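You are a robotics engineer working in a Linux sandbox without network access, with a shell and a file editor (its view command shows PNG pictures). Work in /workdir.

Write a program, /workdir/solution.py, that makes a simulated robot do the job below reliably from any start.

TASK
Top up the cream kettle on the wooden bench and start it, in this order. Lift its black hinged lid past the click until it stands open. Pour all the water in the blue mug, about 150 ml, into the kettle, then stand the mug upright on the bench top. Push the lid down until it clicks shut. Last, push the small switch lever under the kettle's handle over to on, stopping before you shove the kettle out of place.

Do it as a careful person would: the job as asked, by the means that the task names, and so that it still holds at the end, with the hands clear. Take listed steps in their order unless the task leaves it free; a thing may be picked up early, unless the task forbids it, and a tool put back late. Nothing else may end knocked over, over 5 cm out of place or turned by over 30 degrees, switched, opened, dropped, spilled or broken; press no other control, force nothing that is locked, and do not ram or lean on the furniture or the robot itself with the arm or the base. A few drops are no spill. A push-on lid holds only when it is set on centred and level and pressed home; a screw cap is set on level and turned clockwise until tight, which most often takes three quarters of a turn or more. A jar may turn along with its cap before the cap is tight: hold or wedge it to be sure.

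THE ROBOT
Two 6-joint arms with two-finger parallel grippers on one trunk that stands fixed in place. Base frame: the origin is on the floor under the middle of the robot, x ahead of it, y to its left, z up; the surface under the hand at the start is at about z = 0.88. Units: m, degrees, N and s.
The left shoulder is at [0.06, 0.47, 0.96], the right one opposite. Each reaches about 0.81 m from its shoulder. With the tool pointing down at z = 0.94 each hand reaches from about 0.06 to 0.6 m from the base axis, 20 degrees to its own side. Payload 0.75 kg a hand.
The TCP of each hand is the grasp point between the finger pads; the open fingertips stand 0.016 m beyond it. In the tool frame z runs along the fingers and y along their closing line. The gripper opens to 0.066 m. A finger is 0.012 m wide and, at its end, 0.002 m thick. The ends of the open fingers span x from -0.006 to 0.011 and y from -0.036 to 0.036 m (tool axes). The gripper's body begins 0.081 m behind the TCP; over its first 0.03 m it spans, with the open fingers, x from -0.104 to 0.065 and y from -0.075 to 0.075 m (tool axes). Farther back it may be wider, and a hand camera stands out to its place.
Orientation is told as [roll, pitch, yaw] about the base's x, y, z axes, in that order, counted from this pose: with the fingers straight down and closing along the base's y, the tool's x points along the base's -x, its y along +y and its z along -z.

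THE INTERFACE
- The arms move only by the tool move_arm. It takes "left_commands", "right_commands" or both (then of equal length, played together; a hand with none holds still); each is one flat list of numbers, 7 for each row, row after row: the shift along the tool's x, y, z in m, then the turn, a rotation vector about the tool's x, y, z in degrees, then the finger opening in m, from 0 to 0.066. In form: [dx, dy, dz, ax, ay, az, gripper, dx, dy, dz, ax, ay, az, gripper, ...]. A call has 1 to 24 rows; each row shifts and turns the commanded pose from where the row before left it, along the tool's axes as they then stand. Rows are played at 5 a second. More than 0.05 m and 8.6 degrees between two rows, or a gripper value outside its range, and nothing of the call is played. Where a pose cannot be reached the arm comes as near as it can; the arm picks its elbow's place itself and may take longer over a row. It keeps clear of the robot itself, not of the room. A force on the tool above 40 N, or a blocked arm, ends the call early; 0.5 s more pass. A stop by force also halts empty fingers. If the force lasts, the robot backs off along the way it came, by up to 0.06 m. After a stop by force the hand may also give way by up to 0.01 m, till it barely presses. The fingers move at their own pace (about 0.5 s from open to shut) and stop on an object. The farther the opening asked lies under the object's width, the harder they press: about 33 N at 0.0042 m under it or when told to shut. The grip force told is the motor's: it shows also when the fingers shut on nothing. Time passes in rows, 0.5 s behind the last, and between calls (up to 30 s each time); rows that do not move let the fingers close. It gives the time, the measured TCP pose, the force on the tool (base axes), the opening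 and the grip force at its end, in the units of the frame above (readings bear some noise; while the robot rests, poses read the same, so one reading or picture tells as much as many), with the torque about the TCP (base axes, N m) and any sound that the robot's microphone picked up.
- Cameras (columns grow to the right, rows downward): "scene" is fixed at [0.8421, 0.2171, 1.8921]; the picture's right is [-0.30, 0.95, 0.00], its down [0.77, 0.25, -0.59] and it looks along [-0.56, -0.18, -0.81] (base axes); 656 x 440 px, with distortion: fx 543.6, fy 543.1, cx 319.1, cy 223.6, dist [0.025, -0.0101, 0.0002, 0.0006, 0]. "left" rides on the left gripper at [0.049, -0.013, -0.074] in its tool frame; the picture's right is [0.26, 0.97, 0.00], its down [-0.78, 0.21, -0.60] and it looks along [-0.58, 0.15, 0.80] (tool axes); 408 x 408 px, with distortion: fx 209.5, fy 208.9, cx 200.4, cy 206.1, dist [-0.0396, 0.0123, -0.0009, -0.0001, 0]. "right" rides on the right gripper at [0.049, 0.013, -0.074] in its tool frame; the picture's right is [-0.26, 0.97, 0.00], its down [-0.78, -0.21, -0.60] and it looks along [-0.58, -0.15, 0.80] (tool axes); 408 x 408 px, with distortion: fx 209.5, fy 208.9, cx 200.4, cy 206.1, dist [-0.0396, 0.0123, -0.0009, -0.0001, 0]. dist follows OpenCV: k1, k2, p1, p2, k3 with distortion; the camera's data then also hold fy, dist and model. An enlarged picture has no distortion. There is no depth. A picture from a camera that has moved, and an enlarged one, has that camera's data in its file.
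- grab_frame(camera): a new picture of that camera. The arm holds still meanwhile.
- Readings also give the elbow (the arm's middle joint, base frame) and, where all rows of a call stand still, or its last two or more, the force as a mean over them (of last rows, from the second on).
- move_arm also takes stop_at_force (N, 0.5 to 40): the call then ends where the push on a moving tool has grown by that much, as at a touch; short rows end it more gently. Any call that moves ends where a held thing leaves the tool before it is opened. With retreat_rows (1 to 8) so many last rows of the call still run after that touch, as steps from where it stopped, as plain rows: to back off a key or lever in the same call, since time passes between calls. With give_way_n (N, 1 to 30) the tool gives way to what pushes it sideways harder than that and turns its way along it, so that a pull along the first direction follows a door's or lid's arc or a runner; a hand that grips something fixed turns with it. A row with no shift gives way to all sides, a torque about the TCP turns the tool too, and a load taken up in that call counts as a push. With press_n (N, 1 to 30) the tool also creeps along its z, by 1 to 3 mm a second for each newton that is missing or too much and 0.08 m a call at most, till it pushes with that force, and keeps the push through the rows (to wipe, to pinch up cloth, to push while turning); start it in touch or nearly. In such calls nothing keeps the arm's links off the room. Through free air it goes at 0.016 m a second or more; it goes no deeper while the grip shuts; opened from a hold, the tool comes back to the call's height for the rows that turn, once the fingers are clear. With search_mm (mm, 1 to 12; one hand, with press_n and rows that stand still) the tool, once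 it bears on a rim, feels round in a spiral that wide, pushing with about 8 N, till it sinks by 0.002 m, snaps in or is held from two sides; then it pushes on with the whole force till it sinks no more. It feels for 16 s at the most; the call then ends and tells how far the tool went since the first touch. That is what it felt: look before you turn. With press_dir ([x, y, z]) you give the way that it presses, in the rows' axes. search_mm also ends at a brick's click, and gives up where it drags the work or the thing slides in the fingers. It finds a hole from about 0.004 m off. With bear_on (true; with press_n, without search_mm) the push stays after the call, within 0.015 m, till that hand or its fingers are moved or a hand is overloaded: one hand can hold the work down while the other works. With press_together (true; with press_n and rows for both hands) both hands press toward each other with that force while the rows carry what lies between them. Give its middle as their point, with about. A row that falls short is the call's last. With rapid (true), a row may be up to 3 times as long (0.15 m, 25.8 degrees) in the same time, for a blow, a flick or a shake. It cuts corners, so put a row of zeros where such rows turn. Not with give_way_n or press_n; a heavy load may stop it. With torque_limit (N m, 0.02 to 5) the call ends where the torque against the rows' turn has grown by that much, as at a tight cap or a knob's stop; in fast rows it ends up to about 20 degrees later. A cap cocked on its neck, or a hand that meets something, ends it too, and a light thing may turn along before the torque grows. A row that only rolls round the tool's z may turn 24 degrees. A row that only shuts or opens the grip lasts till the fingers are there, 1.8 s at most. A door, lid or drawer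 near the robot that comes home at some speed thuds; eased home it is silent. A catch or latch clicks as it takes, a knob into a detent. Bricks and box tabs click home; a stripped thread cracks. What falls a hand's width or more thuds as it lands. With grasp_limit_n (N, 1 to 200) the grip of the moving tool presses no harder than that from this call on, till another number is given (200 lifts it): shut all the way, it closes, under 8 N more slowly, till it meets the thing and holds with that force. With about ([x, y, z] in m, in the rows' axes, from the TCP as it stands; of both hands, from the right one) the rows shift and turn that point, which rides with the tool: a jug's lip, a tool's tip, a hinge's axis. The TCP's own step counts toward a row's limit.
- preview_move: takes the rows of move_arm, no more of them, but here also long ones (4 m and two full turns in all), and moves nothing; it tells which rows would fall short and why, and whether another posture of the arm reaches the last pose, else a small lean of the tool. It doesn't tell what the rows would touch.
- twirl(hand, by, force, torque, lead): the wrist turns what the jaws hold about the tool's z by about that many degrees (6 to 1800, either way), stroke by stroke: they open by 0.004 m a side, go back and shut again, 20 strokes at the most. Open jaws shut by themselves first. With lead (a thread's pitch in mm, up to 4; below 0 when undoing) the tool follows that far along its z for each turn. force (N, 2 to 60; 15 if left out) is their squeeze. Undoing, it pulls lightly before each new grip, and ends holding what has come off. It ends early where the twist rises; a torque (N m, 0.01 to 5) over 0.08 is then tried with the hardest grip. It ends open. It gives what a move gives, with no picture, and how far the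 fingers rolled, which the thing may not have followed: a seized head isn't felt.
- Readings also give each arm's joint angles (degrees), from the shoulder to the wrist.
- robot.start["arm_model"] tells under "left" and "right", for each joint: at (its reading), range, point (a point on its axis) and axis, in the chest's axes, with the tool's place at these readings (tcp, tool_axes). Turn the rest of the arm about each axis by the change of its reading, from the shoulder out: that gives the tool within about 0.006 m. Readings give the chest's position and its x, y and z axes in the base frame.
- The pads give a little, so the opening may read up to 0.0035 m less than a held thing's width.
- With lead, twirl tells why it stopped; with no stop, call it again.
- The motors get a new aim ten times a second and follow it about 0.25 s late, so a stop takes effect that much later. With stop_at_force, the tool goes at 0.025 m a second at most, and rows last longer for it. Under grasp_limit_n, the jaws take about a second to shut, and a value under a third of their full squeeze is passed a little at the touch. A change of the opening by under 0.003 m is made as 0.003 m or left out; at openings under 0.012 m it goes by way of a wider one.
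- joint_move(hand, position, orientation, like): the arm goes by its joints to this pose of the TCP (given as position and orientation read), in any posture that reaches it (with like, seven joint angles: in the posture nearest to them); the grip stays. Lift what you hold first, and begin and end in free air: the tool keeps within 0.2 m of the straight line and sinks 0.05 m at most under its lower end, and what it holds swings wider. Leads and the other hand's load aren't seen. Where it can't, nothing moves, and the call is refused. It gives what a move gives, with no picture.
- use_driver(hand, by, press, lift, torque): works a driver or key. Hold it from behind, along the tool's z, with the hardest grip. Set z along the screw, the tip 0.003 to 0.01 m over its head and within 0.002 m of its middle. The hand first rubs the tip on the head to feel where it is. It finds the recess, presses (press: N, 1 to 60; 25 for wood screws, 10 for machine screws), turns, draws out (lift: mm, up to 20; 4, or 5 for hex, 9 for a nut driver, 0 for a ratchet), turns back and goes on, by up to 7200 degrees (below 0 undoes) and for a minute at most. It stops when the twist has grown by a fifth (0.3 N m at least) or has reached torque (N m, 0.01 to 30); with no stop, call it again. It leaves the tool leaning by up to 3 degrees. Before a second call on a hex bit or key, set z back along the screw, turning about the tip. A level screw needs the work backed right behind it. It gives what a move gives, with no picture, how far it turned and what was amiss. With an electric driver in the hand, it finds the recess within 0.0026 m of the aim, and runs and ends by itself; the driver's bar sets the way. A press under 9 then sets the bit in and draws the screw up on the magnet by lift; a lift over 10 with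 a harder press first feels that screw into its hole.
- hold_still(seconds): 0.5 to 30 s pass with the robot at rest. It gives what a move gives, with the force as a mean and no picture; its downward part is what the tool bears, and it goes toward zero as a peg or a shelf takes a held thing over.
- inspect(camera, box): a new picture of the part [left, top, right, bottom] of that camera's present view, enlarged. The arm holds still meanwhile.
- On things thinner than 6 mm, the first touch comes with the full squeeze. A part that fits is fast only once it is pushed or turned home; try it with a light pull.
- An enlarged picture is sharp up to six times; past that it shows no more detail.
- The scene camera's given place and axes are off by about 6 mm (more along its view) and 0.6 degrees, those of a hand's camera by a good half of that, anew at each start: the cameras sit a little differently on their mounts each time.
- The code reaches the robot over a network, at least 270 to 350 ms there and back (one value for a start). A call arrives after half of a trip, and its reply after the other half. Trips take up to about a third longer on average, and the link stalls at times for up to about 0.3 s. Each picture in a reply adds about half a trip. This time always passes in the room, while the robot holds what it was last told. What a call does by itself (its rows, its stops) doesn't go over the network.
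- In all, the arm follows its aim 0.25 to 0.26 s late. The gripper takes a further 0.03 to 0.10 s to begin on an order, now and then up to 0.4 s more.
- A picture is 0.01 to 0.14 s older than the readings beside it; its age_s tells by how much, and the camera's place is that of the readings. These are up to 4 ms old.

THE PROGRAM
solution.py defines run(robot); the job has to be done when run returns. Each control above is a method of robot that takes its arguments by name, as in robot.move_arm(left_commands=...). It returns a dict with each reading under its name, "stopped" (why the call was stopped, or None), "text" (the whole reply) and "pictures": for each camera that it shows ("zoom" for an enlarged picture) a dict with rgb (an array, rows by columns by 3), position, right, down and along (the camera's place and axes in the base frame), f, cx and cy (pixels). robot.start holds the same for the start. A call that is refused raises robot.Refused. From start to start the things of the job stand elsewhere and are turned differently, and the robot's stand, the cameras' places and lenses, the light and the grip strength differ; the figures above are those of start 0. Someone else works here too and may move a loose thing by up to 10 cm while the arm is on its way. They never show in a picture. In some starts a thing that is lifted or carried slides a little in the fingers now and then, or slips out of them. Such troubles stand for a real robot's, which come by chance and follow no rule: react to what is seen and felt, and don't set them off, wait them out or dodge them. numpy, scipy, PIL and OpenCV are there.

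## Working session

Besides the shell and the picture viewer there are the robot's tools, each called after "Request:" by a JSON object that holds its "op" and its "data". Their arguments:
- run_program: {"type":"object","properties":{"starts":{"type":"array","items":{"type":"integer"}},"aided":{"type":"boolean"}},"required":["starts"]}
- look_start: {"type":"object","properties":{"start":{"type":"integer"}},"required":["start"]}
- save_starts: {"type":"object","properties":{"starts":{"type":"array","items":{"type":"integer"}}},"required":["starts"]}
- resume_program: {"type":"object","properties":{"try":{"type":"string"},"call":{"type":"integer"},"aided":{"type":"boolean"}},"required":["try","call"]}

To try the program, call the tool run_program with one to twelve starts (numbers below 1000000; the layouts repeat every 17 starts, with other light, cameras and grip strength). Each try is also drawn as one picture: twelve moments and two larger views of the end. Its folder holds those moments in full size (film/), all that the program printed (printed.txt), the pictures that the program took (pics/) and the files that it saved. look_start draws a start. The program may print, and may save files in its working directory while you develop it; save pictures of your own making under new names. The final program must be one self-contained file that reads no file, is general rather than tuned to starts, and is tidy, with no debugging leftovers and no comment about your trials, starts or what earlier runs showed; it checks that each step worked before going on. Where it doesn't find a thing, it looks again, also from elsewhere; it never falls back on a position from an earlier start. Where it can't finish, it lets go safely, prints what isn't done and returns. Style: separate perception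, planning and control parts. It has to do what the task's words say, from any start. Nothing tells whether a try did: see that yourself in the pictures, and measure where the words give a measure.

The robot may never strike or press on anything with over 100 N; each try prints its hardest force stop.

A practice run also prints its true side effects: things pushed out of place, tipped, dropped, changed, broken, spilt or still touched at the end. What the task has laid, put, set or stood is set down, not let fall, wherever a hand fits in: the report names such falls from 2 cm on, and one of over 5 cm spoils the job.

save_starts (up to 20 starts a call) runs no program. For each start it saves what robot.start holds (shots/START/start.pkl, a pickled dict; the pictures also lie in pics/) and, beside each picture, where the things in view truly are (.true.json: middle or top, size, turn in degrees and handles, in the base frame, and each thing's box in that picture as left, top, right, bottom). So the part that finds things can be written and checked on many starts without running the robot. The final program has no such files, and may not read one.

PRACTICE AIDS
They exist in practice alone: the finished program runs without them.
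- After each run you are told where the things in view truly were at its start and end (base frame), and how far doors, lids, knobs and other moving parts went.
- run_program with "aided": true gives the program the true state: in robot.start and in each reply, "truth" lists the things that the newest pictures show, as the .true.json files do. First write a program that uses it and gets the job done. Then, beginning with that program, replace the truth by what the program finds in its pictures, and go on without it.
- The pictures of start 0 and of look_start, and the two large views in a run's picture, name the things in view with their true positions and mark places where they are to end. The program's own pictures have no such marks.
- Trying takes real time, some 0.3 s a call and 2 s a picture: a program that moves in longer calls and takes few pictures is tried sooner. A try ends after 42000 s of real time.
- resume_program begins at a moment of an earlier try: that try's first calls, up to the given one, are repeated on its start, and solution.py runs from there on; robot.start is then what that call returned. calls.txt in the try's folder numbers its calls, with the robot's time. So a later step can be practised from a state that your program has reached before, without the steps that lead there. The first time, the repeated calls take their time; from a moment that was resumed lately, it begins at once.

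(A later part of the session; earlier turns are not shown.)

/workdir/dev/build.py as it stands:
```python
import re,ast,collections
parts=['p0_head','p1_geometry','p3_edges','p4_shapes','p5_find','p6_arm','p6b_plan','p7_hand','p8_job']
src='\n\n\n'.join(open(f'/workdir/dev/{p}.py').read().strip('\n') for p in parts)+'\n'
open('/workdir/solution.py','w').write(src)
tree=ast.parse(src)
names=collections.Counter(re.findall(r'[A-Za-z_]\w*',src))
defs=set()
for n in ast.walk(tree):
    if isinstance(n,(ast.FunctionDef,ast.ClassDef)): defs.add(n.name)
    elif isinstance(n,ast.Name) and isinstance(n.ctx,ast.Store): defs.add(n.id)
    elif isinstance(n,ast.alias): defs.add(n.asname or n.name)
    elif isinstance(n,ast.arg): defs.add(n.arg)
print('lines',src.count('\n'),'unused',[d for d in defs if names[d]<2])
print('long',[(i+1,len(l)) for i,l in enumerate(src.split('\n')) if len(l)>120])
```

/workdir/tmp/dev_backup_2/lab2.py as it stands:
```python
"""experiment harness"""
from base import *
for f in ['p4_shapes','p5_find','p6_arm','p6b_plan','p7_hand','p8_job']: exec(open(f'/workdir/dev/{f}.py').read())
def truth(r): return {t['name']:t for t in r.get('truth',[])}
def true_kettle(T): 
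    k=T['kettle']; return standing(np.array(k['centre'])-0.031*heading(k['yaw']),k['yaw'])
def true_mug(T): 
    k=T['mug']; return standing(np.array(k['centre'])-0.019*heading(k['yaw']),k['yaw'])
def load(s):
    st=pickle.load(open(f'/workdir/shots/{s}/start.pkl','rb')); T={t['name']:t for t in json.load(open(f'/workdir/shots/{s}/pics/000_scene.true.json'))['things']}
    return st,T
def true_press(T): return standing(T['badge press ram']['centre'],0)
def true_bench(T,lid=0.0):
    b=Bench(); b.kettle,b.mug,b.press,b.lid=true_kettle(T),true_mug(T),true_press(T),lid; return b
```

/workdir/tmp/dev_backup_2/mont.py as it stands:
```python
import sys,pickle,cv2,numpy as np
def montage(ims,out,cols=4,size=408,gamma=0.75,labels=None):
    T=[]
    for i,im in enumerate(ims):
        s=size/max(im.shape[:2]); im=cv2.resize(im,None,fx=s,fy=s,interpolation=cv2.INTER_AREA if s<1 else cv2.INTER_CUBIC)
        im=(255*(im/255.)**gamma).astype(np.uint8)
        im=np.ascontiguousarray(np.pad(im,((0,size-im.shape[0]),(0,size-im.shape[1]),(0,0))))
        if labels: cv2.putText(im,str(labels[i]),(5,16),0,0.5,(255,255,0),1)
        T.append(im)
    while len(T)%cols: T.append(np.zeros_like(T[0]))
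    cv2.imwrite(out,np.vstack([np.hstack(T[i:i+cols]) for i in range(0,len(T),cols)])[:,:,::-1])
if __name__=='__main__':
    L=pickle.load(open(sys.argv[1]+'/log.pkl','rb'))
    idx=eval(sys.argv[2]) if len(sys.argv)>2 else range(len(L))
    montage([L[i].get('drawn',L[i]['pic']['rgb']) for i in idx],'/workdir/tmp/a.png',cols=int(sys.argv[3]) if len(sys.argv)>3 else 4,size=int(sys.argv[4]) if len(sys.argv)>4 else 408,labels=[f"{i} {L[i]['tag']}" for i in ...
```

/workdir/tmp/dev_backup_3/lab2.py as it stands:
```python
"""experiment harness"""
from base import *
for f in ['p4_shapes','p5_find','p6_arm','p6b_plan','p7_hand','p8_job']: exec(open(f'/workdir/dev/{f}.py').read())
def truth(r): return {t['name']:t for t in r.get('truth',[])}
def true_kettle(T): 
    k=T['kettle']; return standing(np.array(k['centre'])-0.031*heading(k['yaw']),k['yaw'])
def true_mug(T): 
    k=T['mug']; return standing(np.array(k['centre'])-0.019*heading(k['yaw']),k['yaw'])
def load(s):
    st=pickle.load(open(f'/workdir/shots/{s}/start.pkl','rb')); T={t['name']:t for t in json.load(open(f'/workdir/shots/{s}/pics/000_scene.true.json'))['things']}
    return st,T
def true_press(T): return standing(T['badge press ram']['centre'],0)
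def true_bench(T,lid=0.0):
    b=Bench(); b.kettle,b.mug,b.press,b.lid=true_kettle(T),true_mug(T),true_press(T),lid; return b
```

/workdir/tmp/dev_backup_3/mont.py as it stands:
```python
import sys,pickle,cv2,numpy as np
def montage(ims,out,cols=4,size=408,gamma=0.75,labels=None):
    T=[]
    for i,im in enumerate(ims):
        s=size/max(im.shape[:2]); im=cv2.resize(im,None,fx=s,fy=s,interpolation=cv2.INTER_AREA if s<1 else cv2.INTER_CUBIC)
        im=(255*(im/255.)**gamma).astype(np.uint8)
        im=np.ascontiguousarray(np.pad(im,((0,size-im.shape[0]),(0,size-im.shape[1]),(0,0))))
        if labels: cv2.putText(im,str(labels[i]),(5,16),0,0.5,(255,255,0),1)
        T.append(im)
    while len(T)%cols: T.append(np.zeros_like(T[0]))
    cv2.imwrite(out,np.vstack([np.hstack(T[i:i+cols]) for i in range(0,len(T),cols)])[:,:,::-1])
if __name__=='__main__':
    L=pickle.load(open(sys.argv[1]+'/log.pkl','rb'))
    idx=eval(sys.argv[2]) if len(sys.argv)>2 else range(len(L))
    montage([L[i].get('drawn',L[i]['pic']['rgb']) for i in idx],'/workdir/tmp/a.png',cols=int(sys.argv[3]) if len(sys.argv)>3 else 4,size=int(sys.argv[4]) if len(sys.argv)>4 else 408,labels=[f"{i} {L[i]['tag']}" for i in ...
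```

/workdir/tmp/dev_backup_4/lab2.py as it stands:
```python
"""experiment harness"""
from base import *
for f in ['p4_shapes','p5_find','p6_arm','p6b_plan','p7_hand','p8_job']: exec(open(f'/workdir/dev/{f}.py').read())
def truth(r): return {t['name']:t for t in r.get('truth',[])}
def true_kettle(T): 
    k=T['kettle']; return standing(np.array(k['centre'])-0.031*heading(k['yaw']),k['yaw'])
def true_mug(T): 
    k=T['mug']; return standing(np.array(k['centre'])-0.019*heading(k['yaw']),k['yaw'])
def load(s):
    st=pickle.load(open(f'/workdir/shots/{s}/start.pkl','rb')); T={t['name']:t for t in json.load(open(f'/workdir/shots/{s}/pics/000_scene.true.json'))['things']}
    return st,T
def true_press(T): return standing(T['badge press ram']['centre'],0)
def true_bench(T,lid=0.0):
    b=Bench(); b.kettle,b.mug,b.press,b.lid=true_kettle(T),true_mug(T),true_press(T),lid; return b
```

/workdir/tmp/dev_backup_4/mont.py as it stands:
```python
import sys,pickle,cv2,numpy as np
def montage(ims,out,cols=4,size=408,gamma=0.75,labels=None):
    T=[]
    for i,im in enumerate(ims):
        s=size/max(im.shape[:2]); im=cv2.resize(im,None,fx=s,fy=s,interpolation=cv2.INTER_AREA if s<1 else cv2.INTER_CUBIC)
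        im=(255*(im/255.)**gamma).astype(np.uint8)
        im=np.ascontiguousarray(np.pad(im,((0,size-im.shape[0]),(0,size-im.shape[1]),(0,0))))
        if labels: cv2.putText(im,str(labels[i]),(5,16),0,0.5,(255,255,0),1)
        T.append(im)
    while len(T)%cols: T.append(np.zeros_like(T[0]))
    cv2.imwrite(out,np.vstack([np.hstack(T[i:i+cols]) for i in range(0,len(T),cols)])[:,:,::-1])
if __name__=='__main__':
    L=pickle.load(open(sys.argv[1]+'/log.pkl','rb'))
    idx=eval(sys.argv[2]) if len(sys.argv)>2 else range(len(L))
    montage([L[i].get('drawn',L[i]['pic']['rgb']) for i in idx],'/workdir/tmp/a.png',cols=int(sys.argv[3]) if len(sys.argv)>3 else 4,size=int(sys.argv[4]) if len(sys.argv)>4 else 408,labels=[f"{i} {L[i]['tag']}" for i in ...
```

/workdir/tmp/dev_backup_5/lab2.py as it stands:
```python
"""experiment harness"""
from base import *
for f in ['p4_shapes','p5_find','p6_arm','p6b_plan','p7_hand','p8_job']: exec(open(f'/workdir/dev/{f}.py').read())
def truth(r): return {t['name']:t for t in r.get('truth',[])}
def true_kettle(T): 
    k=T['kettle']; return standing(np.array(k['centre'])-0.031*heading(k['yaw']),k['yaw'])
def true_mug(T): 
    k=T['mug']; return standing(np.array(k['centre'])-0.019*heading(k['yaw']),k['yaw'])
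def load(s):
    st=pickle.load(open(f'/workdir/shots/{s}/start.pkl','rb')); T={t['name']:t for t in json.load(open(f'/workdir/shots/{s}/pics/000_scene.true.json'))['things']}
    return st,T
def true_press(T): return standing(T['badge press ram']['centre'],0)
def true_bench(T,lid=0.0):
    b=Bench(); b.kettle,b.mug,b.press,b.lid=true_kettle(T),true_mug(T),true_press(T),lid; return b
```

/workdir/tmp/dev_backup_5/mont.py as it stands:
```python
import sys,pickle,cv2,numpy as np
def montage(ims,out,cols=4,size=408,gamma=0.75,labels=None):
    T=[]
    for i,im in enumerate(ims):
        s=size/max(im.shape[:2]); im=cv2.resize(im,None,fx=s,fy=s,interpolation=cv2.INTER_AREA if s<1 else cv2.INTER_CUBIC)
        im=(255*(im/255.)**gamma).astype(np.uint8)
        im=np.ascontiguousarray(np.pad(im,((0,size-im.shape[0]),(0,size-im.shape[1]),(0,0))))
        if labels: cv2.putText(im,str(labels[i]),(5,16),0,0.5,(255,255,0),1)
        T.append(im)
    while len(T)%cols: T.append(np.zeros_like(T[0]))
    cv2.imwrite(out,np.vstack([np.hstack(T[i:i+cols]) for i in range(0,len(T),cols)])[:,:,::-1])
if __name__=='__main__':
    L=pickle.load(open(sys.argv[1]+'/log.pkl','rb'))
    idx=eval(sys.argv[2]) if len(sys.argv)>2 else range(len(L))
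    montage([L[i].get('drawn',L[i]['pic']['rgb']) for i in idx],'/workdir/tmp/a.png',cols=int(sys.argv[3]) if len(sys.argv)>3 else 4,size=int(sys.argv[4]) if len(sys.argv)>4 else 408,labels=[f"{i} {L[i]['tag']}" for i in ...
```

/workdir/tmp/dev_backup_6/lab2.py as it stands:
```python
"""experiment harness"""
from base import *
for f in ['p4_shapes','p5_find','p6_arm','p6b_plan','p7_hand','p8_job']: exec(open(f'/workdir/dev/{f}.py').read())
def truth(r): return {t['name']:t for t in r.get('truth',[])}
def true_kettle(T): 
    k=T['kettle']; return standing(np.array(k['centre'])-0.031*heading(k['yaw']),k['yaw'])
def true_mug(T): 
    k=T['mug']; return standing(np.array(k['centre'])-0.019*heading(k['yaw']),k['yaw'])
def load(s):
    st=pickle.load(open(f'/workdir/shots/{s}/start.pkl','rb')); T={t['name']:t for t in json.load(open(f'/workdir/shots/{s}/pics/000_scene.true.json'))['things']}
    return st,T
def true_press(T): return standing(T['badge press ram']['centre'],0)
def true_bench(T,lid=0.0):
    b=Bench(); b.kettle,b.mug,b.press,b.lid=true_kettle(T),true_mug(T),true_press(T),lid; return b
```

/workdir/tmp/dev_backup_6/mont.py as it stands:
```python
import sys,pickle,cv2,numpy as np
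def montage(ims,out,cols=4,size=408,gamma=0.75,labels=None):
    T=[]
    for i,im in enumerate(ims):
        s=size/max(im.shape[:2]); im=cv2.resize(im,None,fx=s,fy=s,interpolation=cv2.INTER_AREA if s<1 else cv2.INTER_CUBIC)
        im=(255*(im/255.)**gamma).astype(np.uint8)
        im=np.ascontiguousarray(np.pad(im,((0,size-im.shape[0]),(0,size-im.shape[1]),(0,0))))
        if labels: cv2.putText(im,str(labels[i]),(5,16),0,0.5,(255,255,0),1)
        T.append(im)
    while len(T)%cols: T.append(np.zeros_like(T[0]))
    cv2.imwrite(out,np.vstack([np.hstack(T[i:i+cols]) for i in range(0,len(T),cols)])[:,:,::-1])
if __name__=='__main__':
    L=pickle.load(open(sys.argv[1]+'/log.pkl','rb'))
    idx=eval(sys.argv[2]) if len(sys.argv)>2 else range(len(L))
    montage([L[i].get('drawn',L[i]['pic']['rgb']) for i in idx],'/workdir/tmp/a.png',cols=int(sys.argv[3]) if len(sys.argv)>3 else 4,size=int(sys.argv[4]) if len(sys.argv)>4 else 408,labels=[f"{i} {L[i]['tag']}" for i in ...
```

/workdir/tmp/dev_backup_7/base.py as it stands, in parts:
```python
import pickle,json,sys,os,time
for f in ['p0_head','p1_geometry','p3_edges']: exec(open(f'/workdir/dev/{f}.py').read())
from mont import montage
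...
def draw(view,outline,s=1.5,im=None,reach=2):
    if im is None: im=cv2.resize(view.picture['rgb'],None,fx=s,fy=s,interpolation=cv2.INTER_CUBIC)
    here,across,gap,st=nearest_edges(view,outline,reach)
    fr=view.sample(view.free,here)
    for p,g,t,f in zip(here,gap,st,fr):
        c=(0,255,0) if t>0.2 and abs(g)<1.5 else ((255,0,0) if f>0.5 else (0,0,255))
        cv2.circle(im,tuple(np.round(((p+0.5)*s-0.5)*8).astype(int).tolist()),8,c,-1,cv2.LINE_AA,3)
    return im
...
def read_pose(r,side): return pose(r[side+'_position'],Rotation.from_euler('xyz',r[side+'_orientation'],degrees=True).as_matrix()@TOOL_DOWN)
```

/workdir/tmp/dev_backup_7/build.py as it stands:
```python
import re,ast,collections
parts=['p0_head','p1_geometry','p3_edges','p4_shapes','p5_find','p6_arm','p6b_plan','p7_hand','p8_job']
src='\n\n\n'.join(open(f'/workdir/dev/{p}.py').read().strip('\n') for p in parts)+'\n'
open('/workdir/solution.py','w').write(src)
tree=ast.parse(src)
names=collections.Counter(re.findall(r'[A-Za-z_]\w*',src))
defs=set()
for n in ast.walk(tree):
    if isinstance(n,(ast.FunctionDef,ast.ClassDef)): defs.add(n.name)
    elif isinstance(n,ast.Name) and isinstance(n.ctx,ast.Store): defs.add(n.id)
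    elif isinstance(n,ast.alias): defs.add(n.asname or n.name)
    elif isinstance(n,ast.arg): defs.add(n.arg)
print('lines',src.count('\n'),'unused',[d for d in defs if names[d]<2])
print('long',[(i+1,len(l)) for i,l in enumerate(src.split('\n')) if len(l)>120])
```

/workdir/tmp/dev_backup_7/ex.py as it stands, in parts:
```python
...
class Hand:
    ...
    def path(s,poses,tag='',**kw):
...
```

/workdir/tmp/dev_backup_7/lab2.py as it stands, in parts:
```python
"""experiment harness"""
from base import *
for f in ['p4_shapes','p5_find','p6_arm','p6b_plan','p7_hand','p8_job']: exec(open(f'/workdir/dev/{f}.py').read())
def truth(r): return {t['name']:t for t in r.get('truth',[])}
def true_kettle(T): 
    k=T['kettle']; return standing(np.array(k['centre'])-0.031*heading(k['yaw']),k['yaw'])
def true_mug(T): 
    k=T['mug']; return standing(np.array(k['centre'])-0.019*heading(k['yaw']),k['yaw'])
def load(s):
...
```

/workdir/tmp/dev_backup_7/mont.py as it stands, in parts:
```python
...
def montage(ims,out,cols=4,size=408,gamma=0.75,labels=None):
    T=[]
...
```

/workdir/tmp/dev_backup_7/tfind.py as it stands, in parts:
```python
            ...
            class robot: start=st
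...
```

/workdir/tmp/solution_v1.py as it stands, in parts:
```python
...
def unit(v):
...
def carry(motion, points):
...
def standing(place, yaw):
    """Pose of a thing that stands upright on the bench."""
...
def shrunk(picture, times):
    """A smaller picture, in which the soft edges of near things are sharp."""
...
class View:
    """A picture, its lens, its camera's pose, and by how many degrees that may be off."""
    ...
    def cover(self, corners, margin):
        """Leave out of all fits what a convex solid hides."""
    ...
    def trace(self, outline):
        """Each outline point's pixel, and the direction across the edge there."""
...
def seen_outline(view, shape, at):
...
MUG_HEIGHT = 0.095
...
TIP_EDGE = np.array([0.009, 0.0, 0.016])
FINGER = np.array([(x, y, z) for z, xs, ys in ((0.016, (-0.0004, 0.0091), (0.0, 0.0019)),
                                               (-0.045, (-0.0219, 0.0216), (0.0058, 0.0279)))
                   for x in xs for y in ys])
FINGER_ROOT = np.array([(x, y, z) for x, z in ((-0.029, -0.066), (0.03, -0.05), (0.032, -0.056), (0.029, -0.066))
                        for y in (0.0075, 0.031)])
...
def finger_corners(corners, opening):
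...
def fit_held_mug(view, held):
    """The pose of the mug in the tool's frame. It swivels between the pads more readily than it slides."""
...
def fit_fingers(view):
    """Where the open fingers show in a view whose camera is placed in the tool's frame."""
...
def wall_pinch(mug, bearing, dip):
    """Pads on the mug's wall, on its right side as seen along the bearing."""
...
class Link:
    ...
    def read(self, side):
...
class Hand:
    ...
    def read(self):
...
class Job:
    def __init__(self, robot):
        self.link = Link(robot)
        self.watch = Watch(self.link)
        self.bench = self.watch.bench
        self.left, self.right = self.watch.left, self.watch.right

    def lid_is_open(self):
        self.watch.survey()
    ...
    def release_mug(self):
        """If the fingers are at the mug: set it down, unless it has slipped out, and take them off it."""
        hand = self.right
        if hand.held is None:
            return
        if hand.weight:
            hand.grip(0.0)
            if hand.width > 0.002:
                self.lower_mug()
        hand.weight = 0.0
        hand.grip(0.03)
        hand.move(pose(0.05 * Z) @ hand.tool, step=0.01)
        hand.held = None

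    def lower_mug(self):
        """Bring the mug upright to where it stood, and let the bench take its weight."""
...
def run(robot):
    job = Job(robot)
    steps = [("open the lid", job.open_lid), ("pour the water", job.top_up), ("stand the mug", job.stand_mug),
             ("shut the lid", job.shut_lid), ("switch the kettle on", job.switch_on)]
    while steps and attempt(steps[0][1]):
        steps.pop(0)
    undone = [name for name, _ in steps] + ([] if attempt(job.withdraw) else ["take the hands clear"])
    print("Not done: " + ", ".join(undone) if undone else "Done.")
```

View /workdir/runs/042_start999331/film.png

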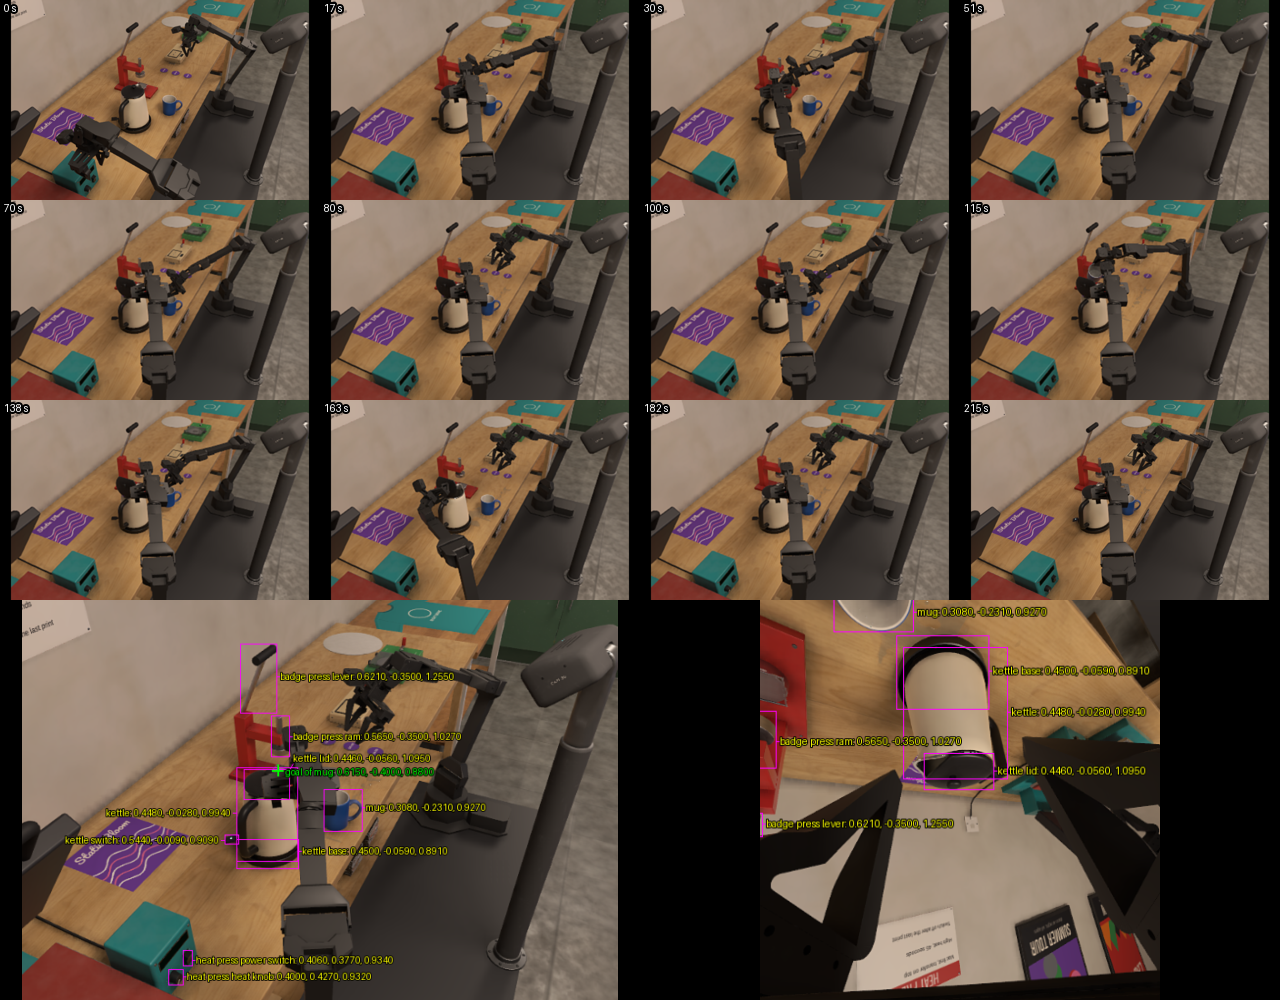

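```bash
cd /workdir; python3 - <<'EOF'
import sys; sys.path.insert(0,'dev')
from mont import montage
import cv2
d='runs/042_start999331/pics/'
n=['046_right','049_right','070_right','073_right','080_right','088_right','094_right','111_right']
montage([cv2.imread(d+x+'.png')[:,:,::-1].copy() for x in n],'tmp/a.png',cols=4,size=408,labels=n,gamma=0.85)
EOF
```

```text
(no output)
```

View /workdir/tmp/a.png

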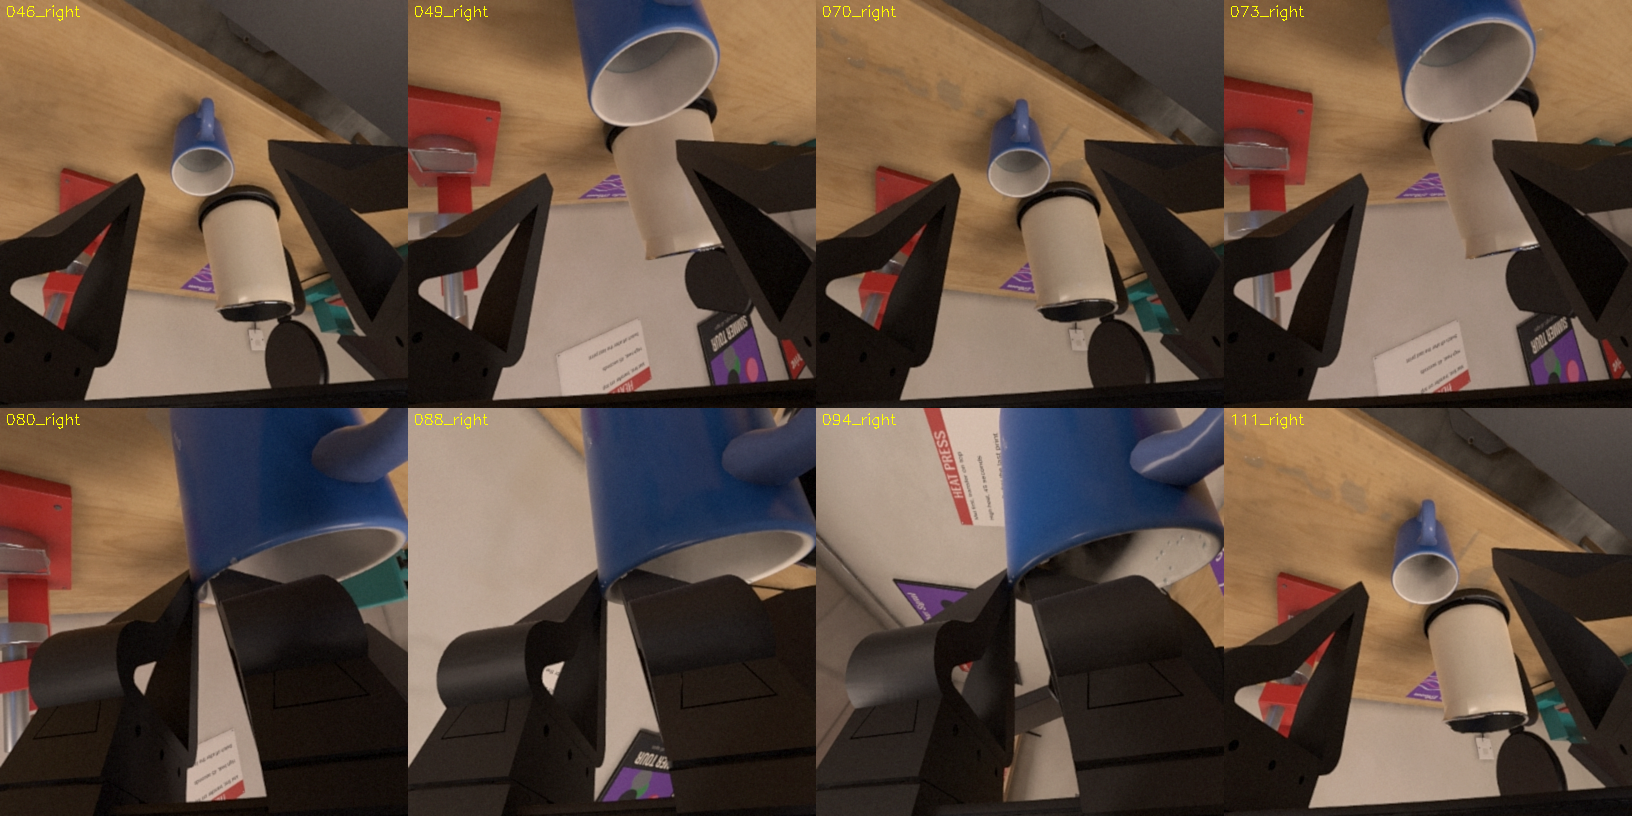

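```bash
cd /workdir; cat > solution.py <<'EOF'
def run(robot):
    s = robot.start
    print({k: s[k] for k in ("clock", "right_position", "right_orientation", "right_grip_width", "right_grip_force", "right_ft_force")})
    robot.grab_frame(camera="right")
EOF
python3 - <<'EOF'
import pickle,glob,numpy as np
W=[]
for d in sorted(glob.glob('/workdir/runs/03[5-9]_*')):
    try: M=pickle.load(open(d+'/moves.pkl','rb'))
    except Exception: continue
    for a,b in zip(M,M[1:]):
        r=a['reading']
        if a['where']=='take_mug' and r['right_grip_width']<0.012 and b['where']=='take_mug' and b['reading']['right_position'][2]>r['right_position'][2]+0.015:
            W.append((d[-12:],r['right_grip_width'],r['right_grip_force'],b['reading']['right_grip_width'],round(b['reading']['right_position'][2]-r['right_position'][2],3),bool(b['reading']['stopped'])))
w=np.array([x[1:4] for x in W if not x[5]]); print(len(w),'held: width/force/width after, min',w.min(0),'median',np.median(w,0),'max',w.max(0))
print([x for x in W if x[5] or '248' in x[0]])
EOF
```

```text
30 held: width/force/width after, min [5.00e-03 2.27e+01 4.80e-03] median [6.55e-03 3.28e+01 6.10e-03] max [7.80e-03 3.37e+01 7.40e-03]
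[('035_start248', 0.0072, 27.0, 0.0, 0.044, True), ('035_start248', 0.0064, 27.1, 0.0064, 0.048, False), ('039_start248', 0.0072, 27.0, 0.006, 0.049, False)]
```

Request:
{"op": "resume_program", "data": {"try": "042_start999331", "call": 43, "aided": true}}

```text
start 999331: the program ran to its end; ended at 70 s after 1 calls; force stops 0; side effects: tea mug is still touched; picture: runs/043_start999331/film.png
truly, at the start (base frame, m): kettle lid middle [0.449, -0.056, 1.095], turned to -0.0 degrees (shut 0.0, open 82.0); mug middle [0.298, -0.232, 0.927], turned -158.0 degrees; kettle middle [0.45, -0.028, 0.994], turned 90.0 degrees; merchandise bench top [0.615, -0.4, 0.88], turned -90.0 degrees; kettle switch middle [0.547, -0.004, 0.918], turned to -0.0 degrees (shut 0.0, open 14.0); heat press heat knob middle [0.4, 0.427, 0.932], turned to 0.0 degrees (shut 0.0, open 270.0); heat press power switch middle [0.406, 0.377, 0.934], turned to -12.0 degrees (shut -12.0, open 12.0); badge press ram middle [0.565, -0.35, 1.027], slid to -0.0 (shut 0.0, open 0.078); badge blank middle [0.35, -0.639, 0.882], turned -90.0 degrees; heat press lid middle [0.579, 0.65, 1.217], turned to 55.0 degrees (shut -1.0, open 55.0); badge blank middle [0.44, -0.639, 0.882], turned -90.0 degrees; badge press lever middle [0.621, -0.35, 1.255], turned to -0.0 degrees (shut 0.0, open 60.0); badge blank middle [0.53, -0.639, 0.882], turned -90.0 degrees
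truly, at the end (base frame, m): kettle lid middle [0.452, -0.007, 1.152], turned to 82.0 degrees (shut 0.0, open 82.0); mug middle [0.298, -0.231, 0.928], turned -157.0 degrees; kettle middle [0.452, -0.029, 0.994], turned 88.0 degrees; kettle switch middle [0.55, -0.008, 0.918], turned to 0.0 degrees (shut 0.0, open 14.0); kettle base middle [0.45, -0.059, 0.891], turned 90.0 degrees; badge press ram middle [0.565, -0.35, 1.027], slid to -0.0 (shut 0.0, open 0.078); badge blank middle [0.35, -0.639, 0.882], turned -90.0 degrees; badge press lever middle [0.621, -0.35, 1.255], turned to -0.0 degrees (shut 0.0, open 60.0); badge blank middle [0.44, -0.639, 0.882], turned -90.0 degrees; heat press power switch middle [0.406, 0.377, 0.934], turned to -12.0 degrees (shut -12.0, open 12.0); badge blank middle [0.53, -0.639, 0.882], turned -90.0 degrees; heat press heat knob middle [0.4, 0.427, 0.932], turned to 0.0 degrees (shut 0.0, open 270.0)
truly, parts that move: kettle lid turns from 0 (shut) to 82 (open) degrees: -0 at the start, -0 to 82 on the way, 82 at the end; kettle switch turns from 0 (shut) to 14 (open) degrees: -0 at the start, -0 to -0 on the way, 0 at the end; heat press heat knob turns from 0 (shut) to 270 (open) degrees: 0 at the start, 0 to 0 on the way, 0 at the end; heat press power switch turns from -12 (shut) to 12 (open) degrees: -12 at the start, -12 to -12 on the way, -12 at the end; badge press ram slides from 0 (shut) to 78 (open) mm: -0 at the start, -0 to -0 on the way, -0 at the end; heat press lid turns from -1 (shut) to 55 (open) degrees: 55 at the start, 55 to 55 on the way, 55 at the end; badge press lever turns from 0 (shut) to 60 (open) degrees: -0 at the start, -0 to -0 on the way, -0 at the end
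{'clock': 69.8, 'right_position': [0.3401, -0.2534, 0.9713], 'right_orientation': [0.2, -42.1, 44.5], 'right_grip_width': 0.0052, 'right_grip_force': 33.3, 'right_ft_force': [-8.7, -4.6, 0.0]}
```

Request:
{"op": "resume_program", "data": {"try": "042_start999331", "call": 62, "aided": true}}

```text
start 999331: the program ran to its end; ended at 101 s after 1 calls; force stops 0; side effects: spilled 20 ml or g; tea mug is still touched; tea mug was dropped, not set down; something was spilt; picture: runs/044_start999331/film.png
truly, at the start (base frame, m): kettle lid middle [0.449, -0.056, 1.095], turned to -0.0 degrees (shut 0.0, open 82.0); mug middle [0.298, -0.232, 0.927], turned -158.0 degrees; kettle middle [0.45, -0.028, 0.994], turned 90.0 degrees; merchandise bench top [0.615, -0.4, 0.88], turned -90.0 degrees; kettle switch middle [0.547, -0.004, 0.918], turned to -0.0 degrees (shut 0.0, open 14.0); heat press heat knob middle [0.4, 0.427, 0.932], turned to 0.0 degrees (shut 0.0, open 270.0); heat press power switch middle [0.406, 0.377, 0.934], turned to -12.0 degrees (shut -12.0, open 12.0); badge press ram middle [0.565, -0.35, 1.027], slid to -0.0 (shut 0.0, open 0.078); badge blank middle [0.35, -0.639, 0.882], turned -90.0 degrees; heat press lid middle [0.579, 0.65, 1.217], turned to 55.0 degrees (shut -1.0, open 55.0); badge blank middle [0.44, -0.639, 0.882], turned -90.0 degrees; badge press lever middle [0.621, -0.35, 1.255], turned to -0.0 degrees (shut 0.0, open 60.0); badge blank middle [0.53, -0.639, 0.882], turned -90.0 degrees
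truly, at the end (base frame, m): kettle lid middle [0.452, -0.007, 1.152], turned to 82.0 degrees (shut 0.0, open 82.0); mug middle [0.308, -0.217, 0.93], turned -165.0 degrees; kettle middle [0.452, -0.029, 0.994], turned 88.0 degrees; kettle switch middle [0.55, -0.008, 0.918], turned to 0.0 degrees (shut 0.0, open 14.0); kettle base middle [0.45, -0.059, 0.891], turned 90.0 degrees; badge press ram middle [0.565, -0.35, 1.027], slid to -0.0 (shut 0.0, open 0.078); badge press lever middle [0.621, -0.35, 1.255], turned to -0.0 degrees (shut 0.0, open 60.0); badge blank middle [0.35, -0.639, 0.882], turned -90.0 degrees; heat press power switch middle [0.406, 0.377, 0.934], turned to -12.0 degrees (shut -12.0, open 12.0); heat press heat knob middle [0.4, 0.427, 0.932], turned to 0.0 degrees (shut 0.0, open 270.0); badge blank middle [0.53, -0.639, 0.882], turned -90.0 degrees
truly, parts that move: kettle lid turns from 0 (shut) to 82 (open) degrees: -0 at the start, -0 to 82 on the way, 82 at the end; kettle switch turns from 0 (shut) to 14 (open) degrees: -0 at the start, -0 to -0 on the way, 0 at the end; heat press heat knob turns from 0 (shut) to 270 (open) degrees: 0 at the start, 0 to 0 on the way, 0 at the end; heat press power switch turns from -12 (shut) to 12 (open) degrees: -12 at the start, -12 to -12 on the way, -12 at the end; badge press ram slides from 0 (shut) to 78 (open) mm: -0 at the start, -0 to -0 on the way, -0 at the end; heat press lid turns from -1 (shut) to 55 (open) degrees: 55 at the start, 55 to 55 on the way, 55 at the end; badge press lever turns from 0 (shut) to 60 (open) degrees: -0 at the start, -0 to -0 on the way, -0 at the end
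{'clock': 100.1, 'right_position': [0.3521, -0.2469, 0.9826], 'right_orientation': [1.3, -43.3, 42.1], 'right_grip_width': 0.0035, 'right_grip_force': 33.3, 'right_ft_force': [-0.5, -0.8, 4.4]}
```

```bash
cd /workdir; cp tmp/solution_v1.py solution.py; ls -d runs/04[3-9]*; ls runs/04[3-9]*/pics | tail -20
```

```text
runs/043_start999331
runs/044_start999331
runs/043_start999331/pics:
056_right.json
056_right.png

runs/044_start999331/pics:
081_right.json
081_right.png
```

```bash
cd /workdir; cmp solution.py tmp/solution_v1.py && echo "solution restored"; cat > dev/tslip.py <<'EOF'
from lab2 import *
import glob,re
def pic(p):
    j=json.load(open(p[:-4]+'.json')); j={k:(np.array(v) if isinstance(v,list) else v) for k,v in j.items()}; j['rgb']=cv2.imread(p)[:,:,::-1].copy(); return j
def geo(held):
    ax=held[:3,2]; fw=unit(np.cross(Y,ax)); fw*=np.sign(fw[2]); e=TIP_EDGE-carry(held,MUG_HEIGHT*Z)
    return 'dip %.0f depth %.1f ahead %.1f roll %.1f'%(np.degrees(np.arcsin(-ax[2])),-e@ax*1000,e@fw*1000,np.degrees(np.arcsin(ax[1])))
d='/workdir/runs/042_start999331/pics/'
p0=pic(d+'000_right.png'); st,_=load(0)
mount=inv(read_pose(st,'right'))@View(st['pictures']['right']).camera
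v=View(p0); v.camera=mount; f=fit_fingers(v); mount=inv(f.pose)@mount; print('mount',round(f.support,2))
M=standing((0.3,-0.23),-158); ims=[];lab=[]
for name,p,g in (('first pinch',pic('/workdir/runs/043_start999331/pics/056_right.png'),0.0052),('second, lifted',pic(d+'080_right.png'),0.0055)):
    v=View(shrunk(p,3)); v.camera=mount
    for c in finger_corners(np.r_[FINGER,FINGER_ROOT],g): v.cover(c,1)
    f=fit_held_mug(v,inv(wall_pinch(M,44,46))@M); print(name,round(f.support,2),f.count,geo(f.pose))
    ims.append(draw(v,seen_outline(v,held_mug_outline,f.pose),s=4)); lab.append(name)
montage(ims,'/workdir/tmp/a.png',cols=2,size=500,labels=lab)
D=[(int(m[1]),float(m[2])) for t in glob.glob('/workdir/runs/03[5-9]_*/trace.txt') for l in open(t) for m in [re.search(r'take_mug held .* dip (\d+) depth ([\d.]+)',l)] if m]
D=np.array(D); print(len(D),'lifts that held: dip, depth min',D.min(0),'median',np.median(D,0),'max',D.max(0))
EOF
cd dev; python3 tslip.py
```

```text
solution restored
mount 1.0
first pinch 0.79 46 dip 49 depth 19.0 ahead 4.8 roll -0.1
second, lifted 0.82 47 dip 49 depth 19.3 ahead 4.6 roll -0.7
30 lifts that held: dip, depth min [39.  14.9] median [47.  18.8] max [58.  23.5]
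```

View /workdir/tmp/a.png

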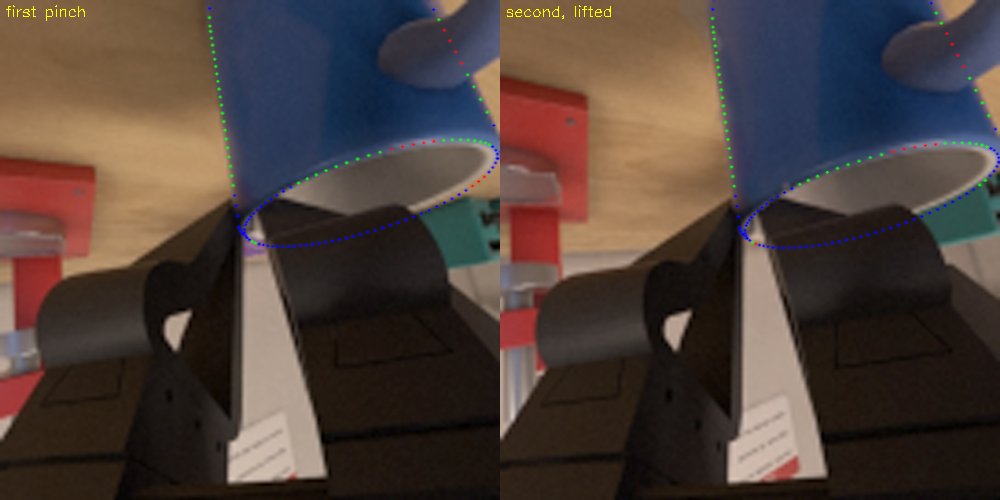

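```bash
cd /workdir; python3 - <<'EOF'
def sub(f,a,b):
    p=f'/workdir/dev/{f}.py'; s=open(p).read(); assert s.count(a)==1,(f,a); open(p,'w').write(s.replace(a,b))
sub('p8_job','''        self.left, self.right = self.watch.left, self.watch.right
''','''        self.left, self.right = self.watch.left, self.watch.right
        self.mug_fell = False
''')
sub('p8_job','''            if hand.width > 0.002:
                self.lower_mug()
''','''            if hand.width > 0.002:
                self.lower_mug()
            else:
                self.mug_fell = True
''')
sub('p8_job','''    print("Not done: " + ", ".join(undone) if undone else "Done.")
''','''    print("Not done: " + ", ".join(undone) if undone else "All steps are done.")
    if job.mug_fell:
        print("The mug slipped out of the fingers and fell, so water may have been spilt.")
''')
EOF
python3 dev/build.py; python3 -c "import solution"; diff tmp/solution_v1.py solution.py; cp solution.py tmp/solution_v2.py; grep -n -i "truth\|open(\|pickle\|json\|trial\|debug\|start [0-9]" solution.py; grep -n "#" solution.py | grep -v "# ---"
```

```text
lines 1630 unused []
long []
1385a1386
>         self.mug_fell = False
1537a1539,1540
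>             else:
>                 self.mug_fell = True
1625c1628,1630
<     print("Not done: " + ", ".join(undone) if undone else "Done.")
---
>     print("Not done: " + ", ".join(undone) if undone else "All steps are done.")
>     if job.mug_fell:
>         print("The mug slipped out of the fingers and fell, so water may have been spilt.")
1388:    def lid_is_open(self):
1394:        if self.lid_is_open():
1400:        if not self.lid_is_open():
1563:        if self.lid_is_open():
1569:        if self.lid_is_open() or not self.link.clicked:
25:# Geometry helpers. A pose is a 4 x 4 matrix; angles are in degrees.
130:# Perception: outlines of shapes, and fitting them to pictures.
430:# Perception: the shapes of the things. Each has its origin on the bench under
431:# its axis, z up and x toward its handle.
470:# The gripper, in the tool's frame.
556:# Perception: finding the things, and telling the state they are in.
678:# Planning: the arm's kinematics.
681:# In N m a degree.
795:# Planning: room round the hand, and routes through it.
807:# Machines stand on the bench to the left of this y, with housings of this height at their near side.
903:# Planning: the poses of each step.
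907:# The mug's tilt; how far its lip is short of the kettle's mouth, and beside it toward the robot;
908:# and the swerve that keeps the hand off the lid.
1055:# Control: the link to the robot, and one arm with its gripper and camera.
1231:# Control: keeping watch over the bench.
1374:# Control: the steps of the job.
```

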